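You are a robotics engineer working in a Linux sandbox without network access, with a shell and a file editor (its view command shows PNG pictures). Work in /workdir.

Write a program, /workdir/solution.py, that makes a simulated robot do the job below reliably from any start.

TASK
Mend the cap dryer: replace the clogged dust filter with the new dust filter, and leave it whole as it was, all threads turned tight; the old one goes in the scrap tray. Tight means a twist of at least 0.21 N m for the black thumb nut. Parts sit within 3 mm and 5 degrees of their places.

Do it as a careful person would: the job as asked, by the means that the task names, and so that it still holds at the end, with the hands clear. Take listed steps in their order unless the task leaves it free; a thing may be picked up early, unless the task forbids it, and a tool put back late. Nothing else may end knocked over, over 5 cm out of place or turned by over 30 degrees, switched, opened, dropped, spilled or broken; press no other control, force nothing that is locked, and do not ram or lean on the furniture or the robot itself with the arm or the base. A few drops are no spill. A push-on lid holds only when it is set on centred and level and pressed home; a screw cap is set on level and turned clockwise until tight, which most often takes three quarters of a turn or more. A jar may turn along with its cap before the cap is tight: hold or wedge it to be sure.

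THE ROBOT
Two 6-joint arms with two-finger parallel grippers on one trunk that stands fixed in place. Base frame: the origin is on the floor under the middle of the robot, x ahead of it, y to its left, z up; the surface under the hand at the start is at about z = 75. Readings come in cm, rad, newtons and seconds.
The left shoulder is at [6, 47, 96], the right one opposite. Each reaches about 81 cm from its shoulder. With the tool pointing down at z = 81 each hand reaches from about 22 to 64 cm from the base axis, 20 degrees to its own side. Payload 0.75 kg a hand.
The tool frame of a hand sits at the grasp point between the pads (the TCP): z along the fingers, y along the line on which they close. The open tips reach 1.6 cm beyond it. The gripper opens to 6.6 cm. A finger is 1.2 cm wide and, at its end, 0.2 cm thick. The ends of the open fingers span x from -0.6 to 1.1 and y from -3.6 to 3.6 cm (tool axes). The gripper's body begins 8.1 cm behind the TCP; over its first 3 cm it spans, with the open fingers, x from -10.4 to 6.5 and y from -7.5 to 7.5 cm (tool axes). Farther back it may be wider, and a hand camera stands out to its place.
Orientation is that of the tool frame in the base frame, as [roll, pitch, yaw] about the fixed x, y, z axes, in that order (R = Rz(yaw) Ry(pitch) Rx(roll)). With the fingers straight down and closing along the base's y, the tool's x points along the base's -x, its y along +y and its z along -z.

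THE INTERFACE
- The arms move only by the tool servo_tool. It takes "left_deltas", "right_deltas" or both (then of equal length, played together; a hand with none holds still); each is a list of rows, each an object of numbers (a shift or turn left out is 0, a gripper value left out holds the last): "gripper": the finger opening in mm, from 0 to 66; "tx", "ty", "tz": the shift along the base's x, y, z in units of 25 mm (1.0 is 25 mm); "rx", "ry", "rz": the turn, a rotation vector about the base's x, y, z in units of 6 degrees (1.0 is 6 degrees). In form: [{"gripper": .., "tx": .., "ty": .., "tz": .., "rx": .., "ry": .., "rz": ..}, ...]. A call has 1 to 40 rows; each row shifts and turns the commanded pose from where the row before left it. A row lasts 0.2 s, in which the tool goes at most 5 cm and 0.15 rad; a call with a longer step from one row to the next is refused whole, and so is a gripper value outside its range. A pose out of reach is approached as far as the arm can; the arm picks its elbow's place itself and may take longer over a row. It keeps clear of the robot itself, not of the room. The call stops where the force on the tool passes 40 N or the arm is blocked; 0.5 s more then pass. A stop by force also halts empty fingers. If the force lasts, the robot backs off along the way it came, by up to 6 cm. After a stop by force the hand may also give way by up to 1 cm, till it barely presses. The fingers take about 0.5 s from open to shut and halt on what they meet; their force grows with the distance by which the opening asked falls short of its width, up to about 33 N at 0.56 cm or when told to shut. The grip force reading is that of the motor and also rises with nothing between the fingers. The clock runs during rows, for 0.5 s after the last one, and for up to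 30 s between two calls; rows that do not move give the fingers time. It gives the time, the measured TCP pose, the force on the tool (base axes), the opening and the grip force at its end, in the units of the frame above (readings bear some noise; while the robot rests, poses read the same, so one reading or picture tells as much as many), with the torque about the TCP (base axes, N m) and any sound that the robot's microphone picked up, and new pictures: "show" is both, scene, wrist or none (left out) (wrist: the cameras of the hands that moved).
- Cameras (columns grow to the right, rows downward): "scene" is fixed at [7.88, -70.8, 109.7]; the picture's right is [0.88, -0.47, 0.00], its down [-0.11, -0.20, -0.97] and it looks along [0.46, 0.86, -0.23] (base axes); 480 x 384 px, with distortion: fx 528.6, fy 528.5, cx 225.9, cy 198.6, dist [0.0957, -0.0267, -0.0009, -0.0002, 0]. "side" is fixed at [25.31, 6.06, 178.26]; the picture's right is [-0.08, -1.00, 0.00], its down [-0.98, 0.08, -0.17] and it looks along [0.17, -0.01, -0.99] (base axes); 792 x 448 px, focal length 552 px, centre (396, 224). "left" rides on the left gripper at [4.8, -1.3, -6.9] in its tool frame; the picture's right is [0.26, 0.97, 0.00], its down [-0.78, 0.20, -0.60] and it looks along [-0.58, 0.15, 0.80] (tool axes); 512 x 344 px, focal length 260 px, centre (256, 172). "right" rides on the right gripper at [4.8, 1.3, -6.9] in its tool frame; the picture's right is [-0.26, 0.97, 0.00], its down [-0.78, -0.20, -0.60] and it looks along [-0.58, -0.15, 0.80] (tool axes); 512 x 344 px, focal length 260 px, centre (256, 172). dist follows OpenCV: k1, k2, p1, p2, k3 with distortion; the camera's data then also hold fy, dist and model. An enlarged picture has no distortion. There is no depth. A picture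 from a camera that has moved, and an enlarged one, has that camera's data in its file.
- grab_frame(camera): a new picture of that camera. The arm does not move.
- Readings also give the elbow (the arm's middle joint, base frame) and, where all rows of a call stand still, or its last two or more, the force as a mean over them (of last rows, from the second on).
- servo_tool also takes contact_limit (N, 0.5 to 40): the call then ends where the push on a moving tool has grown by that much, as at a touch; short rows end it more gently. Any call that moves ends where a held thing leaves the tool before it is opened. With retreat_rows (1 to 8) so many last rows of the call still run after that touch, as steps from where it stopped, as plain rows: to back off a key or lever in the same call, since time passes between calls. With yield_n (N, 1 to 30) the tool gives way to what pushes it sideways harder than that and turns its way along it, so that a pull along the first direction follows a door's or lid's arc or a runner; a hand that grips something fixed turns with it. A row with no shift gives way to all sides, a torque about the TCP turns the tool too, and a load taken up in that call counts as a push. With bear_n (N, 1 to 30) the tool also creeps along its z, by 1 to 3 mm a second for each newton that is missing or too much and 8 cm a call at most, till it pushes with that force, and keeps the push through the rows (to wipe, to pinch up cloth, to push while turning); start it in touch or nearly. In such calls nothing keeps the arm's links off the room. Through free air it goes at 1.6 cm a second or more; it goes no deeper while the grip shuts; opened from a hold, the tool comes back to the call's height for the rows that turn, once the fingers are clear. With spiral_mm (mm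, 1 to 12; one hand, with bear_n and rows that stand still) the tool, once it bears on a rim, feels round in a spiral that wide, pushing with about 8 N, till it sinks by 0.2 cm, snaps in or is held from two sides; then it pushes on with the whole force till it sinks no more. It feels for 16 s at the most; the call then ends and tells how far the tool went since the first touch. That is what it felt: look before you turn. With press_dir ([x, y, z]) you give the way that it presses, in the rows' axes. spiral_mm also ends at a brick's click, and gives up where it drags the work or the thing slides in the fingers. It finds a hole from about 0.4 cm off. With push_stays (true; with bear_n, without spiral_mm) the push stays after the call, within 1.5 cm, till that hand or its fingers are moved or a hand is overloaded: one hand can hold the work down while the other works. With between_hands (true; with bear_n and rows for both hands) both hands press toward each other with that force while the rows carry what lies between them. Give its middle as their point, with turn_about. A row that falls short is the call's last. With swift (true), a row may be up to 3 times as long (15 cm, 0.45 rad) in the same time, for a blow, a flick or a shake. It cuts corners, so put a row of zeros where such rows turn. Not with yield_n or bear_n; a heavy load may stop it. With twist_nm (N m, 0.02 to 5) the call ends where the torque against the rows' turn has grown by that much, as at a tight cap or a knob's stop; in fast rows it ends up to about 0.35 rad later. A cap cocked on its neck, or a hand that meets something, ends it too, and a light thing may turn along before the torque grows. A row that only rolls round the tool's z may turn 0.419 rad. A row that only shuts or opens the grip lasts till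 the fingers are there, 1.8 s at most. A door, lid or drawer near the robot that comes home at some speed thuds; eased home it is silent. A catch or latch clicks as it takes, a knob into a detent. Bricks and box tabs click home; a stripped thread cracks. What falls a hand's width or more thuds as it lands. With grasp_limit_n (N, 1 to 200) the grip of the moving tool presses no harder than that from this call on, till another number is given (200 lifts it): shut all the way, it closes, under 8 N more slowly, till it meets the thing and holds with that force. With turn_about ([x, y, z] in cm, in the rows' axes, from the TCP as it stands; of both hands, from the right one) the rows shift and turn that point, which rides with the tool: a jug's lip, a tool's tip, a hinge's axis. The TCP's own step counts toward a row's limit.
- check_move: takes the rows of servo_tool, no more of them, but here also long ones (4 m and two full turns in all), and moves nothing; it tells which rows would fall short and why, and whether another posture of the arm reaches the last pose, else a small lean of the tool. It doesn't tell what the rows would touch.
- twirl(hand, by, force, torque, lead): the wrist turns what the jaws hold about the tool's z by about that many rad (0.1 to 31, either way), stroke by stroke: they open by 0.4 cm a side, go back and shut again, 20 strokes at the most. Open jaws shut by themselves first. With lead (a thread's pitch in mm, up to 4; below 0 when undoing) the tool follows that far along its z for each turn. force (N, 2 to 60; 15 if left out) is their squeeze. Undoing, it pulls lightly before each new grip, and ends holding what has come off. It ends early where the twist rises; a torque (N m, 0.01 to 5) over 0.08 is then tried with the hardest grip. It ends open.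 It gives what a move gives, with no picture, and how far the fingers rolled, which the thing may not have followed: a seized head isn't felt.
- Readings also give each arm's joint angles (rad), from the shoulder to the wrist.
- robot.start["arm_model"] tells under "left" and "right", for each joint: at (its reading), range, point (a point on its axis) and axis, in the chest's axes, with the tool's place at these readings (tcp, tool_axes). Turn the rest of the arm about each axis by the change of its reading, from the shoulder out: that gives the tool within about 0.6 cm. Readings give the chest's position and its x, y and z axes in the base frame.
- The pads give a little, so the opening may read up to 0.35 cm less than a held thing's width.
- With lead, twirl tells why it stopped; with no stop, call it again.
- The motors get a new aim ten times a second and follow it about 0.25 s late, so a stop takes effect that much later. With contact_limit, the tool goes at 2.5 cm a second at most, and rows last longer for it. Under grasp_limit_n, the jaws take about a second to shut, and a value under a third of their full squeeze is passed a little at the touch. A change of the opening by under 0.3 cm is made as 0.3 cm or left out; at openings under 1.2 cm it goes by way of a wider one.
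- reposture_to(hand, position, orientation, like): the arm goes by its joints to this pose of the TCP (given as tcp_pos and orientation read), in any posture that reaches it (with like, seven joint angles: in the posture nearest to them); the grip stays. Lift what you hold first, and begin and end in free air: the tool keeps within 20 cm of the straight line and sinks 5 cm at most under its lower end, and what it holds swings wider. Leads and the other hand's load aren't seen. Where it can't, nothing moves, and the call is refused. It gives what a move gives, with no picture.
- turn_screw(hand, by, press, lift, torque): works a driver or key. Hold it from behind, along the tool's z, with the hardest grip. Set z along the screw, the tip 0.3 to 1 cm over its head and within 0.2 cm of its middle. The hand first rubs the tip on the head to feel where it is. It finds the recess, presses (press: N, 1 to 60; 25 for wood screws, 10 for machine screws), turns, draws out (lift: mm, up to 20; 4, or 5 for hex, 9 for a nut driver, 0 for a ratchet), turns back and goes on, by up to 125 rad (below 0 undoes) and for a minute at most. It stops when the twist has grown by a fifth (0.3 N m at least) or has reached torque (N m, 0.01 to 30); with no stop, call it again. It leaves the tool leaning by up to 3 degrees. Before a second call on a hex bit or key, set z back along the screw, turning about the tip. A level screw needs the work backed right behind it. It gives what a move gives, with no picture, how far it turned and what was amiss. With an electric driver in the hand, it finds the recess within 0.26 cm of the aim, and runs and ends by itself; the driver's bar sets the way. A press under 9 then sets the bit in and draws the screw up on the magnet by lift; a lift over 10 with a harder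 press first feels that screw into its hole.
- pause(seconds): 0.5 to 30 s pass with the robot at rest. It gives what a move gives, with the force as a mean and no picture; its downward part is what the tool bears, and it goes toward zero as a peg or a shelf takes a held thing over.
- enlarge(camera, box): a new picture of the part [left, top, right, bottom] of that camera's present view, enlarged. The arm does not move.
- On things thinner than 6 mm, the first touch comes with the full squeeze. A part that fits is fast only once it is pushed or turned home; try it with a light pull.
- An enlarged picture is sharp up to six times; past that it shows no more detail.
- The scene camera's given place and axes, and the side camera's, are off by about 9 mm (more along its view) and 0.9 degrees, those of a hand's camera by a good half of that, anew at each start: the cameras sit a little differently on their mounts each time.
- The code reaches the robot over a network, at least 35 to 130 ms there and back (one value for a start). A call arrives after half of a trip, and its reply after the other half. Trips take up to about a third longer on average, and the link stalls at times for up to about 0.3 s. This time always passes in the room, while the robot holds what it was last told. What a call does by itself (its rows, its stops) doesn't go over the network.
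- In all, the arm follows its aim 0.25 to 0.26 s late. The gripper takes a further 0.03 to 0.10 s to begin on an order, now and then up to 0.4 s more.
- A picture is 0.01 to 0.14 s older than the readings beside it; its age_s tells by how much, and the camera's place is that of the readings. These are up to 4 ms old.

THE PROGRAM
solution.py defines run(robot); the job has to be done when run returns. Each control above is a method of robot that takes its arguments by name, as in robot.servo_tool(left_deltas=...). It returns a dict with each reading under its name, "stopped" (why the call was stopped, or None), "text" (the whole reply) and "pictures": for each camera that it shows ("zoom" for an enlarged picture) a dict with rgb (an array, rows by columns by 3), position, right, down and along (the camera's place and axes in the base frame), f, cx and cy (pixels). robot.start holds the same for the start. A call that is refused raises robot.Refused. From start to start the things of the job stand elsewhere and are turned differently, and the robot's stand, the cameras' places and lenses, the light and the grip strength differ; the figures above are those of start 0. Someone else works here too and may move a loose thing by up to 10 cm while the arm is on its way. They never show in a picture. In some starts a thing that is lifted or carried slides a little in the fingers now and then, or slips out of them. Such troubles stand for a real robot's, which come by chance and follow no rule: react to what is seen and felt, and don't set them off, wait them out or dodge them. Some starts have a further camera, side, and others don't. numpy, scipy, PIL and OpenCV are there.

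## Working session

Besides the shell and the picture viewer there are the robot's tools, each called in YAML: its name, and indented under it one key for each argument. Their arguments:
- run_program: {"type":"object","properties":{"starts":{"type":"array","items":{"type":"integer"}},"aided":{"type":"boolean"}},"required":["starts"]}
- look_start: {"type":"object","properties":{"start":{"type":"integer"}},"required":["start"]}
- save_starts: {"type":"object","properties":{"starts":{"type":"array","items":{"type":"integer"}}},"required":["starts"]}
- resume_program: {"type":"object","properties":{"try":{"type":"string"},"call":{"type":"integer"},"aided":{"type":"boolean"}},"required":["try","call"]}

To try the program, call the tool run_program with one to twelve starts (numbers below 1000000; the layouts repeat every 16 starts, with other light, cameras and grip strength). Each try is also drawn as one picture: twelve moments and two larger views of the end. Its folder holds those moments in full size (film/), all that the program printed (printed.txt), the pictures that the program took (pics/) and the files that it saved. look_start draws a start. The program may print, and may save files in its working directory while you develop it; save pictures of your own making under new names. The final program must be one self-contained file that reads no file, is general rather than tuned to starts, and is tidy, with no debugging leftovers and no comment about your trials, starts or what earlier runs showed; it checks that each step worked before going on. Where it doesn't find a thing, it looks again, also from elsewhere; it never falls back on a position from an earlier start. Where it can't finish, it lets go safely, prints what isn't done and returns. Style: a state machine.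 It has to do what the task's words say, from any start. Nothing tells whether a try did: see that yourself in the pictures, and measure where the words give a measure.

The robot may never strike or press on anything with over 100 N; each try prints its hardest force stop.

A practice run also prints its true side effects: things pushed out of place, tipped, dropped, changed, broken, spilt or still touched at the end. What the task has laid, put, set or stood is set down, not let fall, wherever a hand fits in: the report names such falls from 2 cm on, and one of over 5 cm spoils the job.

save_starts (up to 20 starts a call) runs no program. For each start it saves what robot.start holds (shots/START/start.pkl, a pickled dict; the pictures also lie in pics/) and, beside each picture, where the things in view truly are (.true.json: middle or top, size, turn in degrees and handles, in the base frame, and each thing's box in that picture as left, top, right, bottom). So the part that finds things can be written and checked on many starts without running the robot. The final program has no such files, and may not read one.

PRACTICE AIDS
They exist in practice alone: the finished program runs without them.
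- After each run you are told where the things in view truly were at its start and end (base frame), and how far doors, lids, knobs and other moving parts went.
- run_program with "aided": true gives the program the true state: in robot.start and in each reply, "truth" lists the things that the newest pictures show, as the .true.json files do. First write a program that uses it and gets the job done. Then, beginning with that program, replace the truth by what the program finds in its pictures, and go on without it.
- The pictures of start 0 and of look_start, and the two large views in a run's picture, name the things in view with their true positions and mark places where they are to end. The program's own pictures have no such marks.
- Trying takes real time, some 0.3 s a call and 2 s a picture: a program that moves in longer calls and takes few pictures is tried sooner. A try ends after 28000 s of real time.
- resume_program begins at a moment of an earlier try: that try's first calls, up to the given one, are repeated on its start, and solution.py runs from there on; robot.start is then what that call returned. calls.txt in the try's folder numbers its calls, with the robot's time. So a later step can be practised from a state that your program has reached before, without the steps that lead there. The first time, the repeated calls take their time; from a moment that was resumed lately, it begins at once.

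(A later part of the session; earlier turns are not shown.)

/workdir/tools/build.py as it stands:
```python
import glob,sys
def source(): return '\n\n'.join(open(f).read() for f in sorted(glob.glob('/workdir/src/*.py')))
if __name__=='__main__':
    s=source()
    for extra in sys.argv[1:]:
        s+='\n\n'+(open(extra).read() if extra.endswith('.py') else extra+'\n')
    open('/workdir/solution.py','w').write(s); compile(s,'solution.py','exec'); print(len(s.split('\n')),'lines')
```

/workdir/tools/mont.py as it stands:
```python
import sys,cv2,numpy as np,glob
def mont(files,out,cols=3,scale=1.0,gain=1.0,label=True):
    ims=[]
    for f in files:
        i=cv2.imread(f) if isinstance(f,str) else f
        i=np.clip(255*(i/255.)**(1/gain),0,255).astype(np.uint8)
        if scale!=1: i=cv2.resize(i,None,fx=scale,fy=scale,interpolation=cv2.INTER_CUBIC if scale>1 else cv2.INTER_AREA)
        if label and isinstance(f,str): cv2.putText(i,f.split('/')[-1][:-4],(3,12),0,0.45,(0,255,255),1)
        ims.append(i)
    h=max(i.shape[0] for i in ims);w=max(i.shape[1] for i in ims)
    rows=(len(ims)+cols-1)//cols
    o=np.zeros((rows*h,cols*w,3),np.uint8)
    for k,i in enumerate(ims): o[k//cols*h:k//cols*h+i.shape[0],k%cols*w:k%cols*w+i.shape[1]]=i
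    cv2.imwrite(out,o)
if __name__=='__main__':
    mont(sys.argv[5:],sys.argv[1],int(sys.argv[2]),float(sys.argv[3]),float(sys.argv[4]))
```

```bash
cd /workdir && sed -n 288,445p src/j_job.py
```

```text
            offs = [self.hood_offset(self.look_from_above(self.bench.dryer[:2, 3], 31.0, used)) for _ in range(2)]
            # the cage has play in the hood and the hood on its studs, so the cage is aimed between the two middles
            hood.seat[:2, 3] = np.mean(offs, axis=0)
            self.bench.cage.seat[:2, 3] = 0.35 * hood.seat[:2, 3]
        return State.PLAN

    # ------------------------------------------------------------ states: moving a part

    def plan(self):
        cage = self.bench.cage
        cost, arm, self.hold, self.site, self.taker = self.planner.transfer(*self.steps[0], self.arm)
        if cost >= (CROWDED if cage.site is Site.BOARD and not cage.shifted and self.part is not cage else np.inf):
            return State.MAKE_ROOM
        self.use(arm)
        return State.APPROACH

    def make_room(self):
        """Have the bulkiest of the waiting parts put further aside."""
        waiting = [part for part in self.bench.standing(self.part) if part.site is Site.BOARD and not part.shifted]
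        if not waiting:
            raise Trouble("no arm can move the %s" % self.part.name)
        part = max(waiting, key=lambda part: part.bulk)
        part.site, part.shifted = Site.ASTRAY, True
        self.steps.insert(0, (part, Site.BOARD))
        return State.PLAN

    def grasp_pose(self, rise=0.0):
        return shift(z=rise) @ self.bench.pose_of(self.part) @ inv(self.hold)

    def approach(self):
        part, arm = self.part, self.arm
        over = part.top - part.grip + 1.5
        self.travel(self.planner.above(arm, self.grasp_pose(), over + 3.0, part.gape), part.gape)
        if self.observe(3.5) > 2.0:
            return State.PLAN
        arm.go(self.planner.above(arm, self.grasp_pose(), over, part.gape), 1.0)
        return State.GRASP if self.observe(2.0) < 1.0 else State.PLAN

    def grasp(self):
        part, arm, bench = self.part, self.arm, self.bench
        arm.align(self.grasp_pose(part.top - part.grip + 1.0), 0.25, 2)
        arm.descend(self.grasp_pose(0.2))
        if self.observe(1.0) > 0.6:
            raise Trouble("the %s has moved" % part.name)
        arm.align(self.grasp_pose(), 0.1, 3)
        before = arm.T
        arm.grip(0.0)
        if abs(arm.opening - part.width) > 0.35:
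            raise Trouble("the fingers missed the %s" % part.name)
        self.hold = inv(before) @ bench.pose_of(part)
        return State.LIFT

    def lift(self):
        part, arm, bench = self.part, self.arm, self.bench
        start, site, part.pose = arm.T, part.site, bench.pose_of(part)
        part.site = Site.HAND
        if not arm.pull(shift(z=0.8) @ start, 4):
            arm.feel_slack()
            arm.go(start, 0.5)
            part.site = site
            raise Trouble("the %s doesn't come off" % part.name)
        arm.go(shift(z=bench.lift_from(part, part.pose, site)) @ start, 0.5)
        if site is Site.DRYER:
            self.belief.loosen(0.15, 0.02)
        self.inspect_hold()
        return State.CARRY

    def carry(self):
        part, arm, planner = self.part, self.arm, self.planner
        cost, self.target = planner.placing(arm, part, self.hold, self.site, *planner.places(part, self.site, self.taker))
        if not np.isfinite(cost):
            if self.site is Site.BOARD:
                raise Trouble("there is no place for the %s" % part.name)
            self.site = Site.BOARD
            return State.CARRY
        if self.site is Site.DRYER:
            self.travel(planner.peek(arm, part, self.hold, self.target))
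            self.target = inv(self.bench.dryer) @ self.target
            return State.SEAT
        self.bench.bad_spots.append(self.target)   # till the part stands there
        self.travel(shift(z=self.bench.lift_from(part, self.target, self.site)) @ self.target @ inv(self.hold))
        return State.SET_DOWN

    def set_down(self):
        part, arm = self.part, self.arm
        view = self.inspect_hold()
        if self.site is Site.TRAY and self.tray_has_moved(view, 1.0):
            return State.CARRY
        arm.descend(shift(z=0.7) @ self.target @ inv(self.hold))
        if self.site is Site.TRAY and self.tray_has_moved(self.inspect_hold(), 1.7):
            raise Trouble("the tray has moved")
        arm.press_down(3.0)
        if (arm.T @ self.hold)[2, 3] > self.target[2, 3] + 0.7:
            raise Trouble("something is under the %s" % part.name)
        self.bench.bad_spots.pop()
        return State.RELEASE

    def seat(self):
        part, arm, bench = self.part, self.arm, self.bench

        def at(height):
            return bench.dryer @ shift(z=height - part.seat[2, 3]) @ self.target @ inv(self.hold)

        def guide():
            return apply(self.hold, part.guide * UP)

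        def off():
            return apply(inv(bench.dryer @ part.seat) @ arm.T, guide()) - part.guide * UP

        def seated():
            if norm(off()[:2]) > 0.7:
                raise Trouble("the %s has slid off its seat" % part.name)
            return off()[2] < 0.3

        if not self.sight_dryer(self.inspect_hold(), 2.5):
            raise Trouble("the dryer can't be made out")
        arm.go(at(part.clear), 1.0)
        arm.align(at(part.clear), 0.15, 2)
        arm.descend(at(part.entry + 0.7))
        self.sight_dryer(self.inspect_hold())
        arm.align(at(part.entry + 0.4), 0.2, 2)
        arm.steer(at(part.entry), guide(), 0.06)
        if not isinstance(part, Nut):
            arm.press_down(3.0)
        self.belief.loosen(0.1, 0.01)
        if not seated():
            arm.press_down(4.0, spiral_mm=4)
        if not seated():
            arm.press_down(3.0)
        if not seated():
            raise Trouble("the %s doesn't find its seat" % part.name)
        for _ in range(3 if part is bench.cage else 0):   # its pin has play in the hood
            self.sight_dryer(self.inspect_hold())
            if norm(off()[:2]) < 0.07:
                break
            arm.steer(at(part.entry), guide(), 0.05, 3)
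        return State.RELEASE

    def let_go(self):
        arm, part = self.arm, self.part
        arm.grip(part.gape)
        arm.go(shift(z=part.top - part.grip + 1.0) @ arm.T, 0.5)

    def release(self):
        part, arm = self.part, self.arm
        part.site, part.pose = self.site, arm.T @ self.hold
        self.let_go()
        arm.go(self.planner.above(arm, arm.T, 2.0, part.gape), 1.5)
        view = arm.look()
        if part.site is not Site.DRYER:
            self.observe(1.5, view)
            if part.site is Site.TRAY:
                self.find_tray([view], self.bench.tray, 12.0)
                part.site = self.bench.site_at(part.pose)
        elif not (self.sight_dryer(view, 1.5, but=part) and self.find_on_seat(view, part)):
            raise Trouble("the %s doesn't show on its seat" % part.name)
        elif part.site is Site.ASTRAY:
            part.leeway += 0.03
```

```bash
cd /workdir && cat src/f_arm.py src/g_belief.py
```

```text
# ---------------------------------------------------------------- one arm

# how far each joint's command has to lead it before it moves, backwards and forwards
FRICTION_BAND = np.array([[-0.002, -0.017, -0.004, -0.002, -0.003, -0.002], [0.002, 0.009, 0.004, 0.002, 0.003, 0.002]])
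ARM_STIFFNESS = np.array([15000.0, 15000.0, 20000.0])   # of the first three joints, in N cm a rad
WIDE_OPEN = 6.6
LIGHT_GRIP, FIRM_GRIP = 8.0, 40.0


def lead_for(change, ramp):
    """The lead that moves each joint by that change; a change under ramp gets only its share."""
    return np.minimum(np.abs(change) / ramp, 1) * np.where(change < 0, *FRICTION_BAND)


def row_of(twist, opening):
    steps = np.r_[twist[:3] / 2.5, np.degrees(twist[3:]) / 6]
    row = dict(zip(("tx", "ty", "tz", "rx", "ry", "rz"), map(float, steps)))
    if opening is not None:
        row["gripper"] = float(np.clip(10 * opening, 0, 66))
    return row


class Arm:
    """Moves the tool to true poses: the readings are corrected by the estimated joint offsets."""

    def __init__(self, robot, name):
        self.robot, self.name, self.side = robot, name, 1 if name == "left" else -1
        self.chain = Chain(robot.start["arm_model"][name], np.array(robot.start["chest position"], float))
        self.lens, self.mount, self.calibrated = robot.start["pictures"][name], nominal_mount(self.side), False
        self.body = body_points(self.side)
        self.offsets, self.slack, self.travel = np.zeros((3, 6))
        self.q = np.array(robot.start[name + "_joint angles"], float)[MOVING]
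        self.take_readings(robot.start)

    def take_readings(self, reply):
        def read(name):
            return np.array(reply[self.name + "_" + name], float)

        self.reading = pose(read("tcp_pos"), Rotation.from_euler("xyz", read("orientation")).as_matrix())
        q = read("joint angles")[MOVING]
        self.jacobian = self.chain.jacobian(q)
        q += np.clip(self.joint_step(twist_between(self.chain.forward(q), self.reading)), -0.005, 0.005)
        self.travel = self.travel + np.abs(q - self.q)
        self.q, self.opening = q, float(read("gripper_width"))
        self.force, self.twist = read("contact_force"), -float(read("moment") @ self.reading[:3, 2])

    def joint_step(self, twist):
        return np.linalg.lstsq(self.jacobian, twist, rcond=1e-4)[0]

    def jacobian_at(self, point):
        """How a point of the tool frame moves with the joints."""
        J = self.jacobian.copy()
        J[:3] -= skew(self.reading[:3, :3] @ point) @ J[3:]
        return J

    @property
    def posture(self):
        return self.q + self.offsets

    @property
    def T(self):
        return self.chain.forward(self.posture)

    def miss(self, T):
        return twist_between(self.T, T)

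    def play(self, twists, opening=None, **options):
        """Run rows, keeping track of how far each joint's command lies beyond it. Gives why they stopped."""
        openings = opening if isinstance(opening, list) else [opening] * len(twists)
        for k in range(0, len(twists), 40):
            part, before, command = twists[k:k + 40], self.q, self.reading
            rows = [row_of(twist, gap) for twist, gap in zip(part, openings[k:])]
            reply = self.robot.servo_tool(**{self.name + "_deltas": rows}, **options)
            self.take_readings(reply)
            if reply["stopped"]:
                self.slack = np.zeros(6)
                return reply["stopped"]
            for twist in part:
                command = nudged(command, twist)
            moved = self.q - before
            slack = self.slack + self.joint_step(twist_between(self.reading, command))
            self.slack = np.where(np.abs(moved) > 0.03, lead_for(moved, 0.03), np.clip(slack, *FRICTION_BAND))
        return None

    def move(self, T, step=3.0, opening=None):
        """One move to the true pose T in rows of at most step, allowing for the joints' friction."""
        goal = self.chain.solve(T)
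        if norm(twist_between(self.chain.forward(goal), T)[:3]) > 0.1:
            raise Trouble("a pose is out of the %s arm's reach" % self.name)
        change = goal - self.posture
        poses = self.chain.path(self.posture, goal, step)
        first = twist_between(poses[0], self.chain.forward(self.q + self.slack))
        last = twist_between(poses[-1], self.chain.forward(self.q + change + lead_for(change, 0.003)))
        poses = [nudged(P, first + (last - first) * k / (len(poses) - 1)) for k, P in enumerate(poses)]
        return self.play([twist_between(P, Q) for P, Q in zip(poses, poses[1:])], opening)

    def go(self, T, step=3.0, opening=None):
        stopped = self.move(T, step, opening)
        if stopped:
            raise Trouble(stopped)

    def descend(self, T):
        """Go down slowly in short legs, so that the soft joints keep the push on anything in the way low."""
        for leg in [*self.chain.path(self.posture, self.chain.solve(T), 2.6)[1:-1], T]:
            self.go(leg, 0.5)
            if self.force[2] > (7.0 if self.miss(leg)[2] < -1.2 else 15.0):
                raise Trouble("something is under the %s hand" % self.name)

    def align(self, T, within, tries=6):
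        for _ in range(tries):
            miss = self.miss(T)
            if norm(miss[:2]) < within and abs(miss[2]) < 0.12 and norm(miss[3:]) < 0.015:
                break
            self.go(T, 0.5)

    def steer(self, T, point, within, tries=5):
        """Bring a point of the tool frame over its place at T, by the turret and the wrist: they stick least."""
        light, weights = [0, 3, 4, 5], np.array([1.0, 1.0, 0.0, 3.0, 3.0, 8.0])
        for _ in range(tries):
            miss = twist_between(self.T @ shift(*point), T @ shift(*point))
            if norm(miss[:2]) < within and abs(miss[5]) < 0.012:
                break
            J, change = self.jacobian_at(point), np.zeros(6)
            change[light] = np.linalg.lstsq(weights[:, None] * J[:, light], 0.85 * weights * miss, rcond=None)[0]
            self.go(self.chain.forward(self.posture + change), 0.5)

    def pull(self, T, tries):
        """Draw towards T, a little harder with each try. Gives whether the tool came along."""
        way = unit(self.miss(T)[:3])
        for _ in range(tries):
            self.go(T, 0.5)
            if self.miss(T)[:3] @ way < 0.45:
                return True
        return False

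    def press_down(self, force, **options):
        """Sink until the tool bears on something."""
        for _ in range(1 if options else 12):
            height = self.T[2, 3]
            self.play([STILL] * 8, bear_n=force, press_dir=[0, 0, -1], **options)
            self.slack = np.zeros(6)
            if height - self.T[2, 3] < 0.12:
                break

    def grip(self, opening, force=FIRM_GRIP):
        return self.play([STILL], opening, grasp_limit_n=force)

    def roll(self, angle, T=None):
        return np.r_[0, 0, 0, angle * (self.reading if T is None else T)[:3, 2]]

    def feel_slack(self):
        """Under a load the commands lead by more than friction; the motors' torques tell by how much."""
        self.slack[:3] = -self.force @ self.jacobian_at(-self.chain.hand * UP)[:3, :3] / ARM_STIFFNESS

    def strokes(self, T, count, sweep, gape, force, keep_hold=False):
        """With the joints aimed at T and no further: shut, roll by sweep, open and roll back, count times."""
        aim, k = self.chain.solve(T) - self.offsets, math.ceil(abs(sweep) / 0.4)
        out, back = ([STILL] + [self.roll(a / k, self.chain.forward(aim))] * k + [STILL] for a in (sweep, -sweep))
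        self.feel_slack()
        rows = [self.jacobian @ (aim - self.q - self.slack), STILL] + (out + back) * count
        openings = [gape] * 2 + ([0.0] * len(out) + [gape] * len(back)) * count
        return self.play(rows[:-len(back)] if keep_hold else rows, openings, grasp_limit_n=force)

    def picture(self):
        self.play([STILL])
        return self.robot.grab_frame(camera=self.name)["pictures"][self.name]

    def camera_at(self, T, opening):
        return Camera(self.lens, T @ self.mount, [finger_screen(T, opening)])

    def look(self):
        view = View(self.picture(), None)
        self.place_view(view)
        return view

    def place_view(self, view):
        view.T, view.screens = self.T @ self.mount, [finger_screen(self.T, self.opening)]

    def calibrate(self):
        """Find how the camera sits, from the fingers at two openings."""
        shots = []
        for opening in (3.0, WIDE_OPEN):
            self.grip(opening)
            shots.append((self.picture(), self.opening))
        fit = fit_mount(shots, nominal_mount(self.side))
        self.mount, self.calibrated = fit.T, fit.holds(0.6)
# ---------------------------------------------------------------- what is believed of the dryer's place and the arms' offsets

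DRIFT = np.array([0.003, 0.004, 0.006, 0.007, 0.007, 0.012])   # of the joint offsets, over a long move


class Belief:
    """A Kalman filter over both arms' joint offsets and the dryer's x, y, z and yaw."""

    def __init__(self, arms):
        self.arms, self.dryer = arms, None
        self.P = spread_of(*[0.02, 0.025, 0.04, 0.04, 0.04, 0.04] * 2, 3.0, 3.0, 0.2, 0.2)
        for arm in arms:   # the offsets turn the hand by degrees, but move its tips by millimetres only
            tool = shift(38, 10 * arm.side, 95) @ pointing_down(math.pi, 0.0)
            block, J = self.block(arm), arm.chain.jacobian(arm.chain.solve(tool))[:3]
            self.P[block, block] = inv(inv(self.P[block, block]) + J.T @ J / 0.4 ** 2)

    def block(self, arm):
        k = 6 * self.arms.index(arm)
        return slice(k, k + 6)

    def loosen(self, distance, turn):
        self.P[12:, 12:] += spread_of(distance, distance, 0, turn)

    def dragged(self, x, way):
        """The dryer's point at x has been drawn that way; its other end has trailed after it."""
        along = self.dryer[:3, 0]
        self.dryer = shift(*way) @ self.dryer @ shift(x) @ spin("z", np.cross(along, way)[2] / (2 * x)) @ shift(-x)
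        self.loosen(0.3, 0.03)

    def slopes(self, arm, point):
        """How a thing at point seems to shift and turn as the arm's offsets change."""
        block = self.block(arm)
        self.P[block, block] += spread_of(*DRIFT * min(norm(arm.travel), 1.0))
        arm.travel = np.zeros(6)
        carry = np.eye(6)
        carry[:3, 3:] = -skew(point - arm.T[:3, 3])
        H = np.zeros((6, 16))
        H[:, block] = -carry @ arm.jacobian
        return H

    def spread_at(self, arm, point):
        """How far off a thing at point may seem to this arm."""
        H = self.slopes(arm, point)
        return H @ self.P @ H.T

    def prediction(self, arm):
        H = self.slopes(arm, self.dryer[:3, 3])
        H[[0, 1, 2, 5], [12, 13, 14, 15]] = 1
        return H, H @ self.P @ H.T + spread_of(0.02, 0.02, 0.02, 0.001, 0.001, 0.001)

    def sight(self, arm, view, solids, others=(), radius=0.0, turns=(0.0,)):
        """Look for the dryer up to radius from where it is expected, and take in what the view shows."""
        S = self.prediction(arm)[1]
        fit = locate(view, solids, self.dryer, S, others)[0]
        if radius:
            loose = S + spread_of(0.5, 0.5, 0.05, 0.005, 0.005, 0.04)
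            other = locate(view, solids, self.dryer, loose, others, radius, turns)[0]
            if other.holds(0.45, 40) and other.merit > 1.15 * fit.merit + 3:
                fit, jump = other, twist_between(self.dryer, other.T)
                if jump @ np.linalg.solve(S, jump) > 16:
                    self.loosen(norm(jump[:2]), jump[5])
        return self.take_in(arm, view, solids, others, fit.T)

    def take_in(self, arm, view, solids, others, start):
        """Fit the dryer from start and update the belief. Gives whether the view agreed."""
        H, S = self.prediction(arm)
        fit = fit_edges(view, solids, start, self.dryer, S, others, (3, 2))
        if not fit.holds(0.42, 18):
            return False
        change = self.P @ H.T @ np.linalg.solve(S, twist_between(self.dryer, fit.T))
        gain = fit.information @ inv(S @ fit.information + np.eye(6))
        self.P -= self.P @ H.T @ gain @ H @ self.P
        self.P = (self.P + self.P.T) / 2
        for each in self.arms:
            each.offsets = each.offsets + change[self.block(each)]
        self.dryer = nudged(self.dryer, np.r_[change[12:15], 0, 0, change[15]])
        arm.place_view(view)
        return True
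```

```bash
cd /workdir && cat src/c_vision.py; cat src/h_parts.py
```

```text
# ---------------------------------------------------------------- pictures, and fitting solids to their edges


class Camera:
    """A camera at the pose T (right, down, along), with the solids that screen its view."""

    def __init__(self, picture, T, screens=()):
        self.f, self.centre = float(picture["f"]), np.array([picture["cx"], picture["cy"]], float)
        self.size = np.array(picture["rgb"].shape[1::-1], float)
        self.T, self.screens = T, list(screens)

    @property
    def eye(self):
        return self.T[:3, 3]

    def project(self, points):
        local = (np.asarray(points, float) - self.eye) @ self.T[:3, :3]
        depth = np.maximum(local[..., 2:], 0.05)
        return self.f * local[..., :2] / depth + self.centre, depth[..., 0]

    def rays(self, pixels):
        pixels = np.asarray(pixels, float)
        local = np.concatenate([(pixels - self.centre) / self.f, np.ones(pixels.shape[:-1] + (1,))], axis=-1)
        return local @ self.T[:3, :3].T

    def on_level(self, pixels, z):
        rays = self.rays(pixels)
        return self.eye + rays * ((z - self.eye[2]) / np.minimum(rays[..., 2:], -1e-3))

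    def inside(self, pixels):
        return ((pixels > 3) & (pixels < self.size - 3)).all(axis=-1)

    def shows(self, points, others=()):
        pixels, depth = self.project(points)
        return self.inside(pixels) & (depth > 2) & ~hidden(list(others) + self.screens, self.eye, points, 0.1)

    def silhouette(self, thing, spacing=5.0):
        """Samples of the edges that the thing turns to the camera, about so many pixels apart."""
        rows = thing.outline(self.eye, spacing * max(norm(self.eye - thing.T[:3, 3]), 8.0) / self.f)
        return rows[~thing.hides(self.eye, rows[:, :3], -0.04)]

    def outline(self, thing, others=()):
        rows = self.silhouette(thing)
        return rows[self.shows(rows[:, :3], others)]

    def normals(self, rows):
        """Pixels of edge samples, and the edges' outward normals in the picture."""
        pixels = self.project(rows[:, :3])[0]
        along = unit(self.project(rows[:, :3] + 0.01 * rows[:, 3:6])[0] - pixels)
        across = np.c_[-along[:, 1], along[:, 0]]
        outward = self.project(rows[:, :3] + 0.01 * rows[:, 6:9])[0] - pixels
        return pixels, across * np.where((outward * across).sum(axis=1) < 0, -1, 1)[:, None]

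    def slopes(self, points, normals, pivot):
        """How the points' pixels move along their normals as the points shift and turn about the pivot."""
        pixels, depth = self.project(points)
        local = np.c_[self.f * normals, -((pixels - self.centre) * normals).sum(axis=1)] / depth[:, None]
        g = local @ self.T[:3, :3].T
        return np.c_[g, np.cross(points - pivot, g)]

    def expected_spread(self, thing, spread, others=()):
        """The covariance of the thing's twist that a picture from here would leave."""
        rows = self.outline(thing, others)
        J = self.slopes(rows[:, :3], self.normals(rows)[1], thing.T[:3, 3])
        return inv(inv(spread) + 0.1 * J.T @ J)


class View(Camera):
    """A camera with its picture: as lightness and two colour tones, and as a field of edges at twice their angle."""

    def __init__(self, picture, T, screens=()):
        super().__init__(picture, T, screens)
        self.rgb = picture["rgb"]
        r, g, b = cv2.split(np.sqrt(self.rgb.astype(np.float32) + 4))
        light = (r + g + b) / 3
        self.tones = cv2.merge([cv2.GaussianBlur(light, (0, 0), 0.7),
                                cv2.GaussianBlur(10 * (r - b) / light, (0, 0), 1.2),
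                                cv2.GaussianBlur(6 * (r + b - 2 * g) / light, (0, 0), 1.2)])
        smooth = cv2.GaussianBlur(self.tones, (0, 0), 1.0)
        gx, gy = cv2.Sobel(smooth, -1, 1, 0) / 4, cv2.Sobel(smooth, -1, 0, 1) / 4
        xx, xy, yy = (gx * gx).sum(-1), (gx * gy).sum(-1), (gy * gy).sum(-1)
        self.field = np.dstack([xx - yy, 2 * xy]) / (xx + yy + 0.3 ** 2)[..., None]

    def sample(self, pixels, image=None):
        return cv2.remap(self.tones if image is None else image, (pixels - 0.5).astype(np.float32), None,
                         cv2.INTER_LINEAR, borderMode=cv2.BORDER_REPLICATE)

    def nearest_edges(self, pixels, normals, reach, brighter_outside=False):
        """For each sample the offset of the likeliest edge within reach, and that edge's clarity (0 to 1)."""
        offsets = np.arange(-math.ceil(reach) - 1.5, math.ceil(reach) + 1.6, 0.5)
        line = pixels[:, None] + offsets[None, :, None] * normals[:, None]
        along = np.c_[-normals[:, 1], normals[:, 0]][:, None]
        left, middle, right = (self.sample(line + k * along) for k in (-1.5, 0, 1.5))
        tones = (left + middle + right) / 3
        offsets, change = offsets[3:-3], tones[:, 4:] - tones[:, :-4]
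        strength = np.maximum(change[..., 0], 0) if brighter_outside else np.linalg.norm(change, axis=-1)
        before, here, after = strength[:, :-2], strength[:, 1:-1], strength[:, 2:]
        slant = 0.6 * np.linalg.norm(right - left, axis=-1)[:, 3:-3]
        clarity = np.maximum(here ** 2 - slant ** 2, 0) / (here ** 2 + slant ** 2 + 0.45 ** 2)
        merit = np.where((here >= before) & (here > after), clarity, 0) * np.exp(-(offsets / reach) ** 2)
        k, best = np.arange(len(pixels)), merit.argmax(axis=1)
        a, b, c = before[k, best], here[k, best], after[k, best]
        found = offsets[best] + 0.25 * np.clip((a - c) / np.minimum(a - 2 * b + c, -1e-6), -2, 2)
        return found, np.where((merit[k, best] > 0) & (b > 0.2), clarity[k, best], 0.0)

    def agreement(self, points, normals):
        """How well each set of points lies on edges that have these normals."""
        pixels, (nx, ny) = self.project(points)[0], normals.T
        edges = self.sample(pixels, self.field)
        along = np.maximum(edges[..., 0] * (nx * nx - ny * ny) + edges[..., 1] * 2 * nx * ny, 0)
        return ((along - 0.2) * self.inside(pixels)).sum(axis=-1)


class Fit:
    """A fitted pose, with the share and number of edge samples that agree, and what they tell of its twist."""

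    def __init__(self, T, share=0.0, count=0, information=np.zeros((6, 6))):
        self.T, self.share, self.count, self.information = T, share, count, information

    @property
    def merit(self):
        return self.count * (self.share - 0.25)

    def holds(self, share=0.45, count=20):
        return self.share >= share and self.count >= count


def fit_step(measures, reach, offset, weight, T):
    """One robust least-squares step from T, given (slopes, misses, clarity) for each view."""
    J, miss, clarity = (np.concatenate(column) for column in zip(*measures))
    step = STILL
    for scale in (0.6, 0.4, 0.3, 0.25):
        w = clarity / (1 + ((miss - J @ step) / (scale * reach + 0.1)) ** 2) ** 2
        information = J.T @ (J * w[:, None])
        step = np.linalg.solve(information + weight, J.T @ (w * miss) + weight @ offset)
    agree = (np.abs(miss - J @ step) < 1.0) & (clarity > 0.2)
    return Fit(nudged(T, step), float(agree.mean()), int(agree.sum()), information)


def fit_edges(view, solids, start, prior, spread, others=(), reaches=(6, 4, 3, 2, 2)):
    """Fit the solids' pose to the view's edges; spread is the covariance of its twist about prior."""
    fit = Fit(start)
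    for reach in reaches:
        rows = view.outline(Placed(solids, fit.T), others)
        if not len(rows):
            return Fit(fit.T)
        pixels, normals = view.normals(rows)
        measure = (view.slopes(rows[:, :3], normals, fit.T[:3, 3]), *view.nearest_edges(pixels, normals, reach))
        fit = fit_step([measure], reach, twist_between(fit.T, prior), inv(spread), fit.T)
    return fit


def sketch(view, solids, T, others):
    """Unhidden edge samples of the solids, in the picture or not, and their normals."""
    rows = view.silhouette(Placed(solids, T), 7.0)
    rows = rows[~hidden(list(others) + view.screens, view.eye, rows[:, :3], 0.0)]
    return rows[:, :3], view.normals(rows)[1]


def scan(view, solids, guess, radius, turns=(0.0,), others=(), keep=4):
    """The poses, up to radius beside guess and turned by any of turns, whose outlines lie best on edges."""
    step = 2.5 * norm(view.eye - guess[:3, 3]) / view.f
    axis = step * np.arange(-int(radius / step), int(radius / step) + 1)
    moves = grid(axis, axis, [0.0])
    tiles = np.round(moves / 8) * 8
    score = np.zeros((len(turns), len(moves)))
    for tile in np.unique(tiles, axis=0):
        members = (tiles == tile).all(axis=1)
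        for k, turn in enumerate(turns):
            points, normals = sketch(view, solids, shift(*tile) @ guess @ spin("z", turn), others)
            if len(points):
                score[k, members] = view.agreement(points + (moves[members] - tile)[:, None], normals)
    best = score.max(axis=0)
    plane = best.reshape(len(axis), -1)
    peaks = np.flatnonzero(plane >= cv2.dilate(plane, np.ones((5, 5), np.uint8)))
    return [shift(*moves[k]) @ guess @ spin("z", turns[score[:, k].argmax()])
            for k in peaks[np.argsort(-best[peaks])[:keep]]]


def likely_poses(view, solids, guess, spread, others=(), keep=3):
    """Of many poses drawn from the spread about guess, those whose outlines lie best on edges."""
    points, normals = sketch(view, solids, guess, others)
    if not len(points):
        return []
    draws = np.random.default_rng(0).standard_normal((4000, 6)) @ np.linalg.cholesky(spread).T

    def scores(twists):
        moved = points + twists[:, None, :3] + np.cross(twists[:, None, 3:], points - guess[:3, 3])
        return view.agreement(moved, normals)

    twists = 1.3 * draws
    for scale in (0.4, 0.15):
        twists = (twists[np.argsort(-scores(twists))[:8], None] + scale * draws[:1600].reshape(8, -1, 6)).reshape(-1, 6)
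    merit = scores(twists).reshape(8, -1)
    best = twists.reshape(8, -1, 6)[np.arange(8), merit.argmax(axis=1)]
    return [nudged(guess, twist) for twist in best[np.argsort(-merit.max(axis=1))[:keep]]]


def locate(view, solids, guess, spread, others=(), radius=0.0, turns=(0.0,)):
    """Fits of the solids within the spread about guess, and from a scan round it, the best first."""
    fits = [fit_edges(view, solids, start, guess, spread, others)
            for start in [guess] + likely_poses(view, solids, guess, spread, others)]
    if radius:
        fits += [fit_edges(view, solids, start, start, spread, others)
                 for start in scan(view, solids, guess, radius, turns, others)]
    return sorted(fits, key=lambda fit: -fit.merit)


def find_patch(views, likeness, half, guess, radius, turns, others=()):
    """The level rectangle of that half size, near guess, that best covers what has the likeness (1, not -1).

    Gives its pose, and the mean likeness of what is seen of it.
    """
    step, reach = 0.4, radius + norm(half) + 3
    axis = np.arange(-round(reach / step), round(reach / step) + 1) * step
    points = apply(guess, grid(axis, axis, [0.0]))
    votes, seen = np.zeros((2, len(points)))
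    for view in views:
        shown = view.shows(points, others)
        pixels = view.project(points[shown])[0].astype(int)
        votes[shown] += likeness(view, view.tones[pixels[:, 1], pixels[:, 0]])
        seen += shown
    chart = np.c_[votes / np.maximum(seen, 1), seen > 0].reshape(len(axis), len(axis), 2)
    inner, outer = (tuple(2 * round(h / step) + 1 for h in half[::-1] + rim) for rim in (0.0, 2.0))
    away, best = np.hypot(axis[:, None], axis), (-np.inf,)
    for turn in turns:
        back = cv2.getRotationMatrix2D((len(axis) // 2,) * 2, -math.degrees(turn), 1.0)
        turned = cv2.warpAffine(chart, back, chart.shape[:2])
        within, wider = (cv2.boxFilter(turned, -1, size, normalize=False) for size in (inner, outer))
        spilt = (wider - within).sum(axis=-1) / 2
        score = np.where(away < radius, within[..., 0] - spilt - 3 * away, -np.inf)
        i, j = np.unravel_index(score.argmax(), score.shape)
        if score[i, j] > best[0]:
            cover = within[i, j, 0] / max(within[i, j, 1], 0.2 * np.prod(inner))
            best = (score[i, j], guess @ spin("z", turn) @ shift(axis[i], axis[j]), cover)
    return best[1:]
# ---------------------------------------------------------------- the dryer's parts, and what stands round them

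HEADINGS = around(24)
HALF_ROUND = around(36)[:18]   # the base and the hood look the same turned half round

PLATFORM = (17.3, 83.7)   # x and z of the front edge of the robot's own stand
BOARD_TOP = 75.8
BOARD_HALF = np.array([17.5, 32.0])
TRAY = [Box(6.25, 6.25, 0.0, 2.5)]
TRAY_FLOOR = 0.4
TILTED = 0.12   # a part that tilts more leans on something

STUD_X = 8.2
BASE_TOP = 5.5
BASE = Box(10.5, 5.75, 0.25, BASE_TOP, 0.7)
POST = Cylinder(0.37, 5.5, 11.5, drawn="")
STUDS = {x: Cylinder(0.3, 5.5, 7.0, x, "st") for x in (-STUD_X, STUD_X)}


class Site(enum.Enum):
    DRYER, BOARD, TRAY, HAND, ASTRAY = range(5)


class Part:
    """A part that is gripped across an upright round handle, width wide, at the height grip above its foot.

    Coming down to its seat, its foot is free of the dryer down to clear and meets a pin or a hole at entry.
    On the board it takes up about the radius bulk.
    yaw_cost is that of seating it turned to another of the HEADINGS than it came with.
    """

    round, yaw_cost = True, 0.5
    turns = (0.0,)   # at which to look for it when it may have been moved
    leeway = 0.3     # how far beside its seat it may seem to sit
    guide = 0.0      # the height above its foot of the hole or pin that finds the seat
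    threaded = False
    shifted = False  # whether it has had to make room

    def __init__(self, name, seat_x, seat_z):
        self.name, self.seat = name, shift(seat_x, 0.0, seat_z)
        self.site, self.pose = Site.DRYER, None

    @property
    def gape(self):
        return self.width + 1.6

    def lies_at(self, site, T):
        """The part is off the dryer."""
        self.site, self.pose = site, T


class Disc(Part):
    width, entry, clear, bulk = 2.08, 11.5, 13.0, 4.5

    def __init__(self, name, seat_z, thickness, inner):
        super().__init__(name, 0.0, seat_z)
        self.grip, self.top = thickness + 0.85, thickness + 1.3
        self.hull = [Cylinder(3.585, 0.0, thickness), Cylinder(1.1, thickness, self.top, drawn="ts")]
        self.solids = self.hull + [Ring(inner, thickness), Ring(0.44, self.top)]


class Hood(Part):
    round, yaw_cost, turns = False, math.inf, wrap(HALF_ROUND, math.pi)
    width, grip, top, entry, clear, bulk = 3.45, 11.2, 13.5, 7.2, 13.0, 7.0
    hull = [Cylinder(4.17, 0.0, 7.0), Cylinder(1.8, 7.0, 12.7, drawn="sb"), Cylinder(1.55, 12.7, 13.5, drawn="t"),
            Box(9.68, 1.5, 0.0, 0.5, top_only=True)]
    solids = hull + [Ring(1.38, 13.5), Ring(0.37, 0.5, STUD_X), Ring(0.37, 0.5, -STUD_X)]


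class Cage(Part):
    yaw_cost, turns, leeway = np.tile((1.5, math.inf), 12), np.radians([0, -7.5, 7.5, 15]), 0.14
    width, grip, top, entry, clear, bulk, guide = 2.01, 6.8, 7.8, 15.2, 20.3, 8.5, 4.5
    hull = [Cylinder(7.7, 0.0, 2.5), Cylinder(6.3, 2.5, 4.6), Cylinder(4.2, 4.6, 5.95), Cylinder(1.04, 5.95, 7.75)]
    solids = [Ring(7.68, 0.6), Ring(7.23, 0.6), Cylinder(2.18, 5.5, 5.97, drawn="t"), hull[-1],
              Ribs(12, zip((7.4, 7.22, 6.67, 5.8, 4.64, 3.25, 1.69), (0.55, 1.74, 2.87, 3.88, 4.73, 5.38, 5.78)), 0.26)]


class Nut(Part):
    yaw_cost = 0.0
    width, grip, top, entry, clear, bulk = 2.5, 1.0, 1.4, 7.2, 9.5, 2.5
    hull = [Cylinder(1.37, 0.35, 1.4)]
    solids = hull + [Ring(0.33, 1.4)]
    tight_z, pitch, thread_turns = 6.0, 0.1, 6.2

    def __init__(self, name, seat_x):
        super().__init__(name, seat_x, self.tight_z)
        self.threaded = self.tight = True
        self.turns_out, self.height_error, self.wound = 0.0, 0.0, False

    @property
    def rise(self):
        """How far it stands above its tight place."""
        return self.seat[2, 3] - self.tight_z

    def seen_at(self, z):
        """Take in a measured height. Till the nut is wound, that only tells the error of the view."""
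        if not self.wound:
            self.height_error = z - self.seat[2, 3]
        self.seat = shift(self.seat[0, 3], 0.0, self.tight_z + np.clip(z - self.height_error - self.tight_z, 0.0, 0.7))

    def lies_at(self, site, T):
        super().lies_at(site, T)
        self.threaded, self.tight, self.turns_out = False, False, self.thread_turns
        self.seat = shift(self.seat[0, 3], 0.0, self.tight_z + self.pitch * self.thread_turns)


class Bench:
    """Where everything is."""

    def __init__(self, belief):
        self.belief, self.board, self.tray = belief, None, None
        self.bad_spots = []   # where a part couldn't be set down
        self.cage, self.hood = Cage("dome cage", 0.0, 13.4), Hood("air hood", 0.0, 5.5)
        self.nuts = [Nut("first thumb nut", -STUD_X), Nut("second thumb nut", STUD_X)]
        self.guard, self.charcoal = Disc("filter guard", 10.0, 0.4, 3.25), Disc("charcoal filter", 8.0, 0.7, 3.36)
        self.clogged, self.fresh = Disc("clogged dust filter", 5.5, 1.2, 3.36), Disc("new dust filter", 5.5, 1.2, 3.36)
        self.fresh.site = None
        self.parts = [self.cage, *self.nuts, self.hood, self.guard, self.charcoal, self.clogged, self.fresh]

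    @property
    def dryer(self):
        return self.belief.dryer

    def pose_of(self, part):
        return self.dryer @ part.seat if part.site is Site.DRYER else part.pose

    def site_at(self, T):
        """Where a loose part at the pose T is."""
        if T[2, 3] > BOARD_TOP + 4 or tilt_of(T) > TILTED:
            return Site.ASTRAY
        return Site.TRAY if np.abs(apply(inv(self.tray), T[:3, 3])[:2]).max() < 3.2 else Site.BOARD

    def lift_from(self, part, T, site):
        """How far the part has to rise from the pose T to be free."""
        if site is Site.DRYER or (site is Site.ASTRAY and T[2, 3] > BOARD_TOP + 4):
            return max(2.5, self.dryer[2, 3] + part.clear - T[2, 3])
        return 5.0 if site is Site.TRAY or tilt_of(T) > TILTED else 2.5

    def has_room(self, part, T):
        """Whether the part could stand on the board at the pose T."""
        room = min(thing.distance(T[:3, 3] + 0.3 * UP) for thing in self.obstacles(part, tray=False))
        return room > 0.8 * part.hull[0].radius

    def standing(self, but=None):
        return [part for part in self.parts if part.site not in (None, Site.HAND) and part is not but]

    def screens(self, but=None):
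        """What may hide a thing from a camera."""
        return [Placed([BASE], self.dryer)] + [Placed(p.solids, self.pose_of(p)) for p in self.standing(but)]

    def dryer_model(self, but=None):
        """The solids by which the dryer is known in a picture, and the things that only hide it."""
        outer = [p for p in (self.cage, self.hood, *self.nuts) if p.site is Site.DRYER and p is not but]
        studs = [STUDS[nut.seat[0, 3]] for nut in self.nuts if nut.site is not Site.DRYER]
        return ([BASE, *studs] + [Placed(p.solids, p.seat) for p in outer],
                [Placed(p.solids, self.pose_of(p)) for p in self.standing() if p not in outer])

    def obstacles(self, but=None, tray=True):
        things = [Placed([BASE, POST, *STUDS.values()], self.dryer)]
        things += [Placed(part.hull, self.pose_of(part)) for part in self.standing(but)]
        return things + ([Placed(TRAY, self.tray)] if tray else [])

    def surroundings(self, points):
        """The distance from each point to the robot's platform, and to where boxes or a leaflet may stand."""
        x, y, z = np.moveaxis(apply(inv(self.board), points), -1, 0)
        return np.minimum.reduce([corner_distance(points[..., 0] - PLATFORM[0], points[..., 2] - PLATFORM[1]),
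                                  corner_distance(BOARD_HALF[1] + 2.0 - np.abs(y), z - 10.6),
                                  corner_distance(BOARD_HALF[0] + 3.5 + 0.25 * z - x, z - 26.0)])

    def room_at(self, points, but=None, tray=True):
        """The distance from each point to the nearest thing."""
        if self.board is None:
            return points[..., 2] - (BOARD_TOP + 23.0)
        return np.minimum.reduce([points[..., 2] - BOARD_TOP, self.surroundings(points)]
                                 + [thing.distance(points) for thing in self.obstacles(but, tray)])

    def margin_at(self, points):
        """How far each point lies within the board's edge."""
        return (BOARD_HALF - np.abs(apply(inv(self.board), points)[..., :2])).min(axis=-1)
```

```bash
cd /workdir && ls runs | tail -8; cat tools/lg.sh; cat dev/harness.py; cat dev/off.py; cat /tmp/b4.py
```

```text
041_start117
042_start117
043_start119
043_start121
043_start127
043_start129
043_start134
043_start139
#!/bin/bash
# usage: lg.sh RUN [n0 [n1]] ; compact log
awk -v a=${2:-0} -v b=${3:-99999} '{ if ($0 ~ /^[0-9]+ t=/) n=$1+0; if (n>=a && n<=b) print }' /workdir/runs/$1/log.txt | cut -c1-${W:-175} | sed 's/ off \[.*//' | grep -v "${X:-^    [0-9]* sight ok\|^    bear 3}"
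# ======================= development harness =======================
import sys, pickle, time, io, os, traceback
np.set_printoptions(precision=2, suppress=True, linewidth=200)
RESUME = None; STOP = None; PATCH = None; HOOK = None
_G = globals()
class _P(pickle.Pickler):
    def persistent_id(s, o):
        if isinstance(o, _Rec): return 'robot'
        if isinstance(o, enum.Enum): return ('enum', type(o).__name__, o.name)
        if isinstance(o, type) and _G.get(o.__name__) is o: return ('class', o.__name__)
class _U(pickle.Unpickler):
    def persistent_load(s, k): return s.robot if k == 'robot' else _G[k[1]][k[2]] if k[0] == 'enum' else _G[k[1]]
def dump(o, path):
    with open(path, 'wb') as f: _P(f).dump(o)
def load(path, robot=None):
    u = _U(open(path, 'rb')); u.robot = robot; return u.load()
class _Rec:
    def __init__(s, robot):
        s.r, s.start, s.Refused, s.n, s.t, s.truth, s.calls = robot, robot.start, robot.Refused, 0, 0.0, {}, open('rows.txt', 'w', buffering=1); s.take(robot.start)
    def take(s, r):
        seen = {}
        for t in r.get('truth', []): seen.setdefault(t['name'], []).append(t)
        s.truth.update(seen); s.t = r.get('t', s.t); s.last = r
    def __getattr__(s, name):
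        def f(**kw):
            r = getattr(s.r, name)(**kw); s.n += 1; s.take(r)
            for side in ('left', 'right'):
                if side + '_deltas' in kw:
                    rows = kw[side + '_deltas']; tot = np.sum([[x[k] for k in ('tx', 'ty', 'tz', 'rx', 'ry', 'rz')] for x in rows], axis=0) * ([2.5] * 3 + [6] * 3)
                    print(s.n, '%.1f' % s.t, side[0], len(rows), tot, rows[-1].get('gripper', ''), {k: v for k, v in kw.items() if 'deltas' not in k} or '', '|', r[side + '_tcp_pos'], 'F', r[side + '_contact_force'], 'M', r[side + '_moment'], 'w', r[side + '_gripper_width'], 'q', r[side + '_joint angles'], r['stopped'] or '', file=s.calls)
            extra = [l for l in r['text'].split('\n') if 'sound' in l.lower()]
            if r['stopped'] or extra: print('    ! call', s.n, r['stopped'], extra)
            if 'bear_n' in kw: print('    bear', kw['bear_n'], kw.get('spiral_mm'), r['text'].split('\n')[0][:260])
            return r
        return f
def fmt(e): return '%s %s' % (np.round(e[:3], 2), np.round(np.degrees(e[3:]), 1))
def bright(rgb, g=1.4): return np.ascontiguousarray(np.clip(255 * (rgb[..., ::-1] / 255.) ** (1 / g), 0, 255).astype(np.uint8))
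def overlay(view, things, text=''):
    s = 1.5; im = cv2.resize(bright(view.rgb, 1.5), None, fx=s, fy=s, interpolation=cv2.INTER_CUBIC)
    for k, t in enumerate(things):
        rows = view.outline(t, things[:k] + things[k + 1:])
        for q in view.project(rows[::2, :3])[0]: cv2.circle(im, tuple(np.int32((q * s - .5) * 16)), 14, [(0, 255, 0), (0, 0, 255), (255, 0, 255), (0, 255, 255)][k % 4], -1, cv2.LINE_AA, 4)
    cv2.putText(im, text, (5, 505), 0, .7, (0, 255, 255), 2); return im
def scene_things(job):
    b = job.bench; things = []
    if b.dryer is not None: things.append(Placed([BASE], b.dryer))
    if job.steps and job.part.site is Site.HAND: things.append(Placed(job.part.solids, job.arm.T @ job.hold))
    if b.dryer is not None: things += [Placed(p.solids, b.pose_of(p)) for p in b.standing()]
    if b.tray is not None: things.append(Placed(TRAY, b.tray))
    return things
def _instrument(job, rec):
    pend = []
    def flush():
        while pend:
            n, v, tag = pend.pop()
            cv2.imwrite('o%04d.jpg' % n, overlay(v, scene_things(job), '%d %s' % (n, tag)), [1, 85])
    look, play = Arm.look, Arm.play
    def look2(a):
        v = look(a); pend.append((rec.n, v, job.state.name)); dump((v, job), 'v%04d.pkl' % rec.n) if KEEP_VIEWS else None; return v
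    def play2(a, *args, **kw): flush(); return play(a, *args, **kw)
    Arm.look, Arm.play = look2, play2
    loc, take, last = locate, Belief.take_in, {}
    fe = fit_edges
    def fe2(*a, **k): last['fit'] = f = fe(*a, **k); return f
    def loc2(views, solids, guess, *a, **k):
        t = time.process_time(); fits = loc(views, solids, guess, *a, **k); f = fits[0]
        if 'try_tilts' not in (sys._getframe(2).f_code.co_name,) and sys._getframe(1).f_code.co_name != 'sight' and not (QUIET and f.share > 0.6):
            print('    %d %s %.2f/%d' % (rec.n, sys._getframe(1).f_code.co_name, f.share, f.count), fmt(twist_between(guess, f.T)), 'at', f.T[:3, 3], 'tilt %.1f' % np.degrees(tilt_of(f.T)), '%.1fs' % (time.process_time() - t))
        return fits
    def take2(b, arm, *a):
        D, T = b.dryer, arm.T; ok = take(b, arm, *a); f = last['fit']
        if not (QUIET and f.share > 0.6): print('    %d sight %s %.2f/%d' % (rec.n, 'ok' if ok else 'FAILED', f.share, f.count), 'tool rel', fmt(twist_between(inv(D) @ T, inv(b.dryer) @ arm.T)), 'dryer', b.dryer[:3, 3], '%.1f' % np.degrees(yaw_of(b.dryer)), 'off', np.degrees(arm.offsets).round(1))
        return ok
    _G['fit_edges'], _G['locate'], Belief.take_in = fe2, loc2, take2
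    fm = fit_mount
    def fm2(shots, nominal):
        f = fm(shots, nominal); print('    mount %.2f' % f.share, fmt(twist_between(nominal, f.T))); return f
    _G['fit_mount'] = fm2
    pd = Arm.press_down
    def pd2(a, *args, **kw):
        T, t = a.T, rec.t; pd(a, *args, **kw); H = a.T @ job.hold
        print('    pressed', fmt(twist_between(T, a.T)), 'part in dryer', (inv(job.bench.dryer) @ H)[:3, 3], 'F', a.force, '%.1fs' % (rec.t - t))
    Arm.press_down = pd2
    sr = Arm.steer
    def sr2(a, T, point, *args):
        m = lambda: twist_between(a.T @ shift(*point), T @ shift(*point)); m0, n0 = m(), rec.n; sr(a, T, point, *args); print('    steer', fmt(m0), '->', fmt(m()), rec.n - n0)
    Arm.steer = sr2
    wr = Job.wrench
    def wr2(j, *a):
        r = wr(j, *a); print('    wrench', a, np.array(r)); return r
    Job.wrench = wr2
    wi = Job.wind
    def wi2(j, *a, **k):
        r = wi(j, *a, **k); nut = j.part; mid = j.stroke_pose(); ax = np.array([unit(mid[:3, 0] * (1, 1, 0)), unit(mid[:3, 1] * (1, 1, 0)), UP])
        tr = min(rec.truth.get('black thumb nut', [dict(centre=[0, 0, 0], yaw=0)]), key=lambda x: norm(np.array(x['centre']) - j.bench.pose_of(nut)[:3, 3]))
        print('    wind', np.array(a), k or '', 'out %.2f rise %.2f' % (nut.turns_out, nut.rise), 'nut-axis', last.get('found'), last.get('set'), 'droop %.2f' % j.droop, 't %.0f' % rec.t, *((tr['centre'], tr['yaw']) if rec.truth else ()), '' if r else 'STOPPED'); return r
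    Job.wind = wi2
    dh = Job.dryer_hangs
    def dh2(j):
        QUIET.append(1); l = _G['locate']; fits = []
        def l3(*a, **k): r = loc(*a, **k); fits.append(r[0]); return r
        _G['locate'] = l3
        try: r = dh(j)
        finally: QUIET.pop(); _G['locate'] = l
        D, nut = j.bench.dryer, j.part
        print('    %d hangs' % rec.n, r, 'rise %.2f' % (j.arm.T @ j.hold - D @ nut.seat)[2, 3], ['%.2f/%d d=%.2f' % (f.share, f.count, ((f.T - D) @ nut.seat)[2, 3]) for f in fits], 'Fz', j.arm.force[2]); return r
    Job.dryer_hangs = dh2
    def rel(j):
        mid = j.stroke_pose(); ax = np.array([unit(mid[:3, 0] * (1, 1, 0)), unit(mid[:3, 1] * (1, 1, 0)), UP])
        return ax @ (j.bench.pose_of(j.part)[:3, 3] + STROKE_HEIGHT * UP - apply(j.arm.T, (0, 0, PADS[2])))
    sn, cn = Job.see_nut, Job.centre_on_nut
    def sn2(j):
        QUIET.append(1)
        try: sn(j)
        except Trouble: print('    see_nut failed', last['fit'].share); raise
        finally: QUIET.pop()
        last['found'] = rel(j)
    def cn2(j, *a):
        r = cn(j, *a); last['set'] = rel(j); return r
    Job.see_nut, Job.centre_on_nut = sn2, cn2
    st = Planner.strokes
    def st2(p, *a):
        r = st(p, *a); print('    strokes', r[0].name, 'lean %.0f' % np.degrees(np.arccos(-r[1][2, 2]))); return r
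    Planner.strokes = st2
    ho = Job.hood_offset
    def ho2(j, v):
        r = ho(j, v); print('    hood offset', j.bench.dryer[:2, :2] @ r, '%.2f/%d' % (last['fit'].share, last['fit'].count)); return r
    Job.hood_offset = ho2
    def wrapped(state):
        f = getattr(Job, state.name.lower())
        def g(j):
            if sys._getframe(1).f_code.co_name != 'run': return f(j)
            flush(); dump(j, 's%04d.pkl' % rec.n) if not os.path.exists('s%04d.pkl' % rec.n) else None
            info = ''
            if state is State.APPROACH: info = '%s -> %s lean %.0f' % (j.arm.name, j.site.name, np.degrees(np.arccos(-j.hold[2, 2])))
            if state is State.RECOVER or state is State.GIVE_UP: info = '!!!!!! ' + j.last_trouble
            if state is State.CHOOSE and j.steps:
                nm = j.part.name.replace('new ', '').replace('first', 'black').replace('second', 'black')
                info = [(t['centre'], t['yaw'], t['tilt']) for k in (nm, 'dryer base') for t in rec.truth.get(k, [])] or ''
            print('%d t=%.0f real=%.0f %s %s' % (rec.n, rec.t, time.time() - rec.t0, state.name, j.part.name if j.steps else ''), info)
            if HOOK: HOOK(j, rec)
            if STOP and STOP(j): return State.END
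            return f(j)
        setattr(Job, state.name.lower(), g)
    for state in State:
        if state is not State.END: wrapped(state)
    return flush
KEEP_VIEWS = True; QUIET = []
def run(robot):
    out = sys.stdout; sys.stdout = open('log.txt', 'w', buffering=1); rec = _Rec(robot); rec.t0 = time.time()
    try:
        if RESUME:
            job = load(RESUME, rec); rec.n = int(RESUME[-8:-4])
            for a in job.arms: a.take_readings(robot.start) if a.name + '_tcp_pos' in robot.start else None
        else: job = Job(rec)
        flush = _instrument(job, rec)
        if PATCH: PATCH(job, rec)
        job.run(); flush()
    except Exception: traceback.print_exc(file=sys.stdout)
    sys.stdout = out
    lines = open('log.txt').read().split('\n')
    print('\n'.join([l[:200] for l in lines if '!!!' in l or 'wrench' in l][:30] + [l[:300] for l in lines[-3:]]))
import sys,glob,json
sys.path[:0]=['/workdir/tools']
import build
exec(compile(build.source()+'\n'+open('/workdir/dev/harness.py').read(),'all','exec'))
from mont import mont
def truth(n):
    seen={}
    for f in glob.glob(f'/workdir/shots/{n%16}/pics/*.true.json'):
        for t in json.load(open(f))['things']: seen[t['name']]=t
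    def P(name,dy=0): return upright(*seen[name]['centre'][:2],BOARD_TOP,np.radians(seen[name]['yaw']+dy))
    return dict(dryer=P('dryer base'),board=P('cap dryer board',90),tray=P('scrap tray'),fresh=P('dust filter'))
def views(run): return [(int(f[-8:-4]),)+load(f) for f in sorted(glob.glob(f'/workdir/runs/{run}/v*.pkl'))]
def fresh_view(v):
    w=View(dict(rgb=v.rgb,f=v.f,cx=v.centre[0],cy=v.centre[1]),v.T,v.screens); return w
def diag(v,solids,T,others=(),s=1.5):
    im=cv2.resize(bright(v.rgb,1.5),None,fx=s,fy=s,interpolation=cv2.INTER_CUBIC)
    rows=v.outline(Placed(solids,T),others); px,nm=v.normals(rows); off,cl=v.nearest_edges(px,nm,2)
    for q,o,c in zip(px,off,cl):
        col=(0,255,0) if abs(o)<1 and c>.2 else (0,0,255) if c>.2 else (255,0,0)
        cv2.circle(im,tuple(np.int32((q*s-.5)*16)),22,col,-1,cv2.LINE_AA,4)
    return im
def sheet(ims,cols=2):
    ims=ims+[0*ims[0]]*(-len(ims)%cols)
    cv2.imwrite('/workdir/v/m.png',np.vstack([np.hstack(ims[k:k+cols]) for k in range(0,len(ims),cols)]))
exec(open('/workdir/dev/off.py').read())
import re
# predicted and actual sample counts of the dryer in the first SEAT views
for f in sorted(glob.glob('/workdir/runs/04[0-3]_*/log.txt')):
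    L=open(f).read().split('\n'); out=[]
    for i,l in enumerate(L):
        if ' SEAT ' in l:
            s=[m for m in L[i+1:i+8] if ' sight ' in m][:2]
            out.append(l.split()[-1][:4]+':'+','.join(re.search(r'\d\.\d\d/(\d+)',m).group(1) for m in s))
    print(f.split('/')[3],' '.join(out))
```

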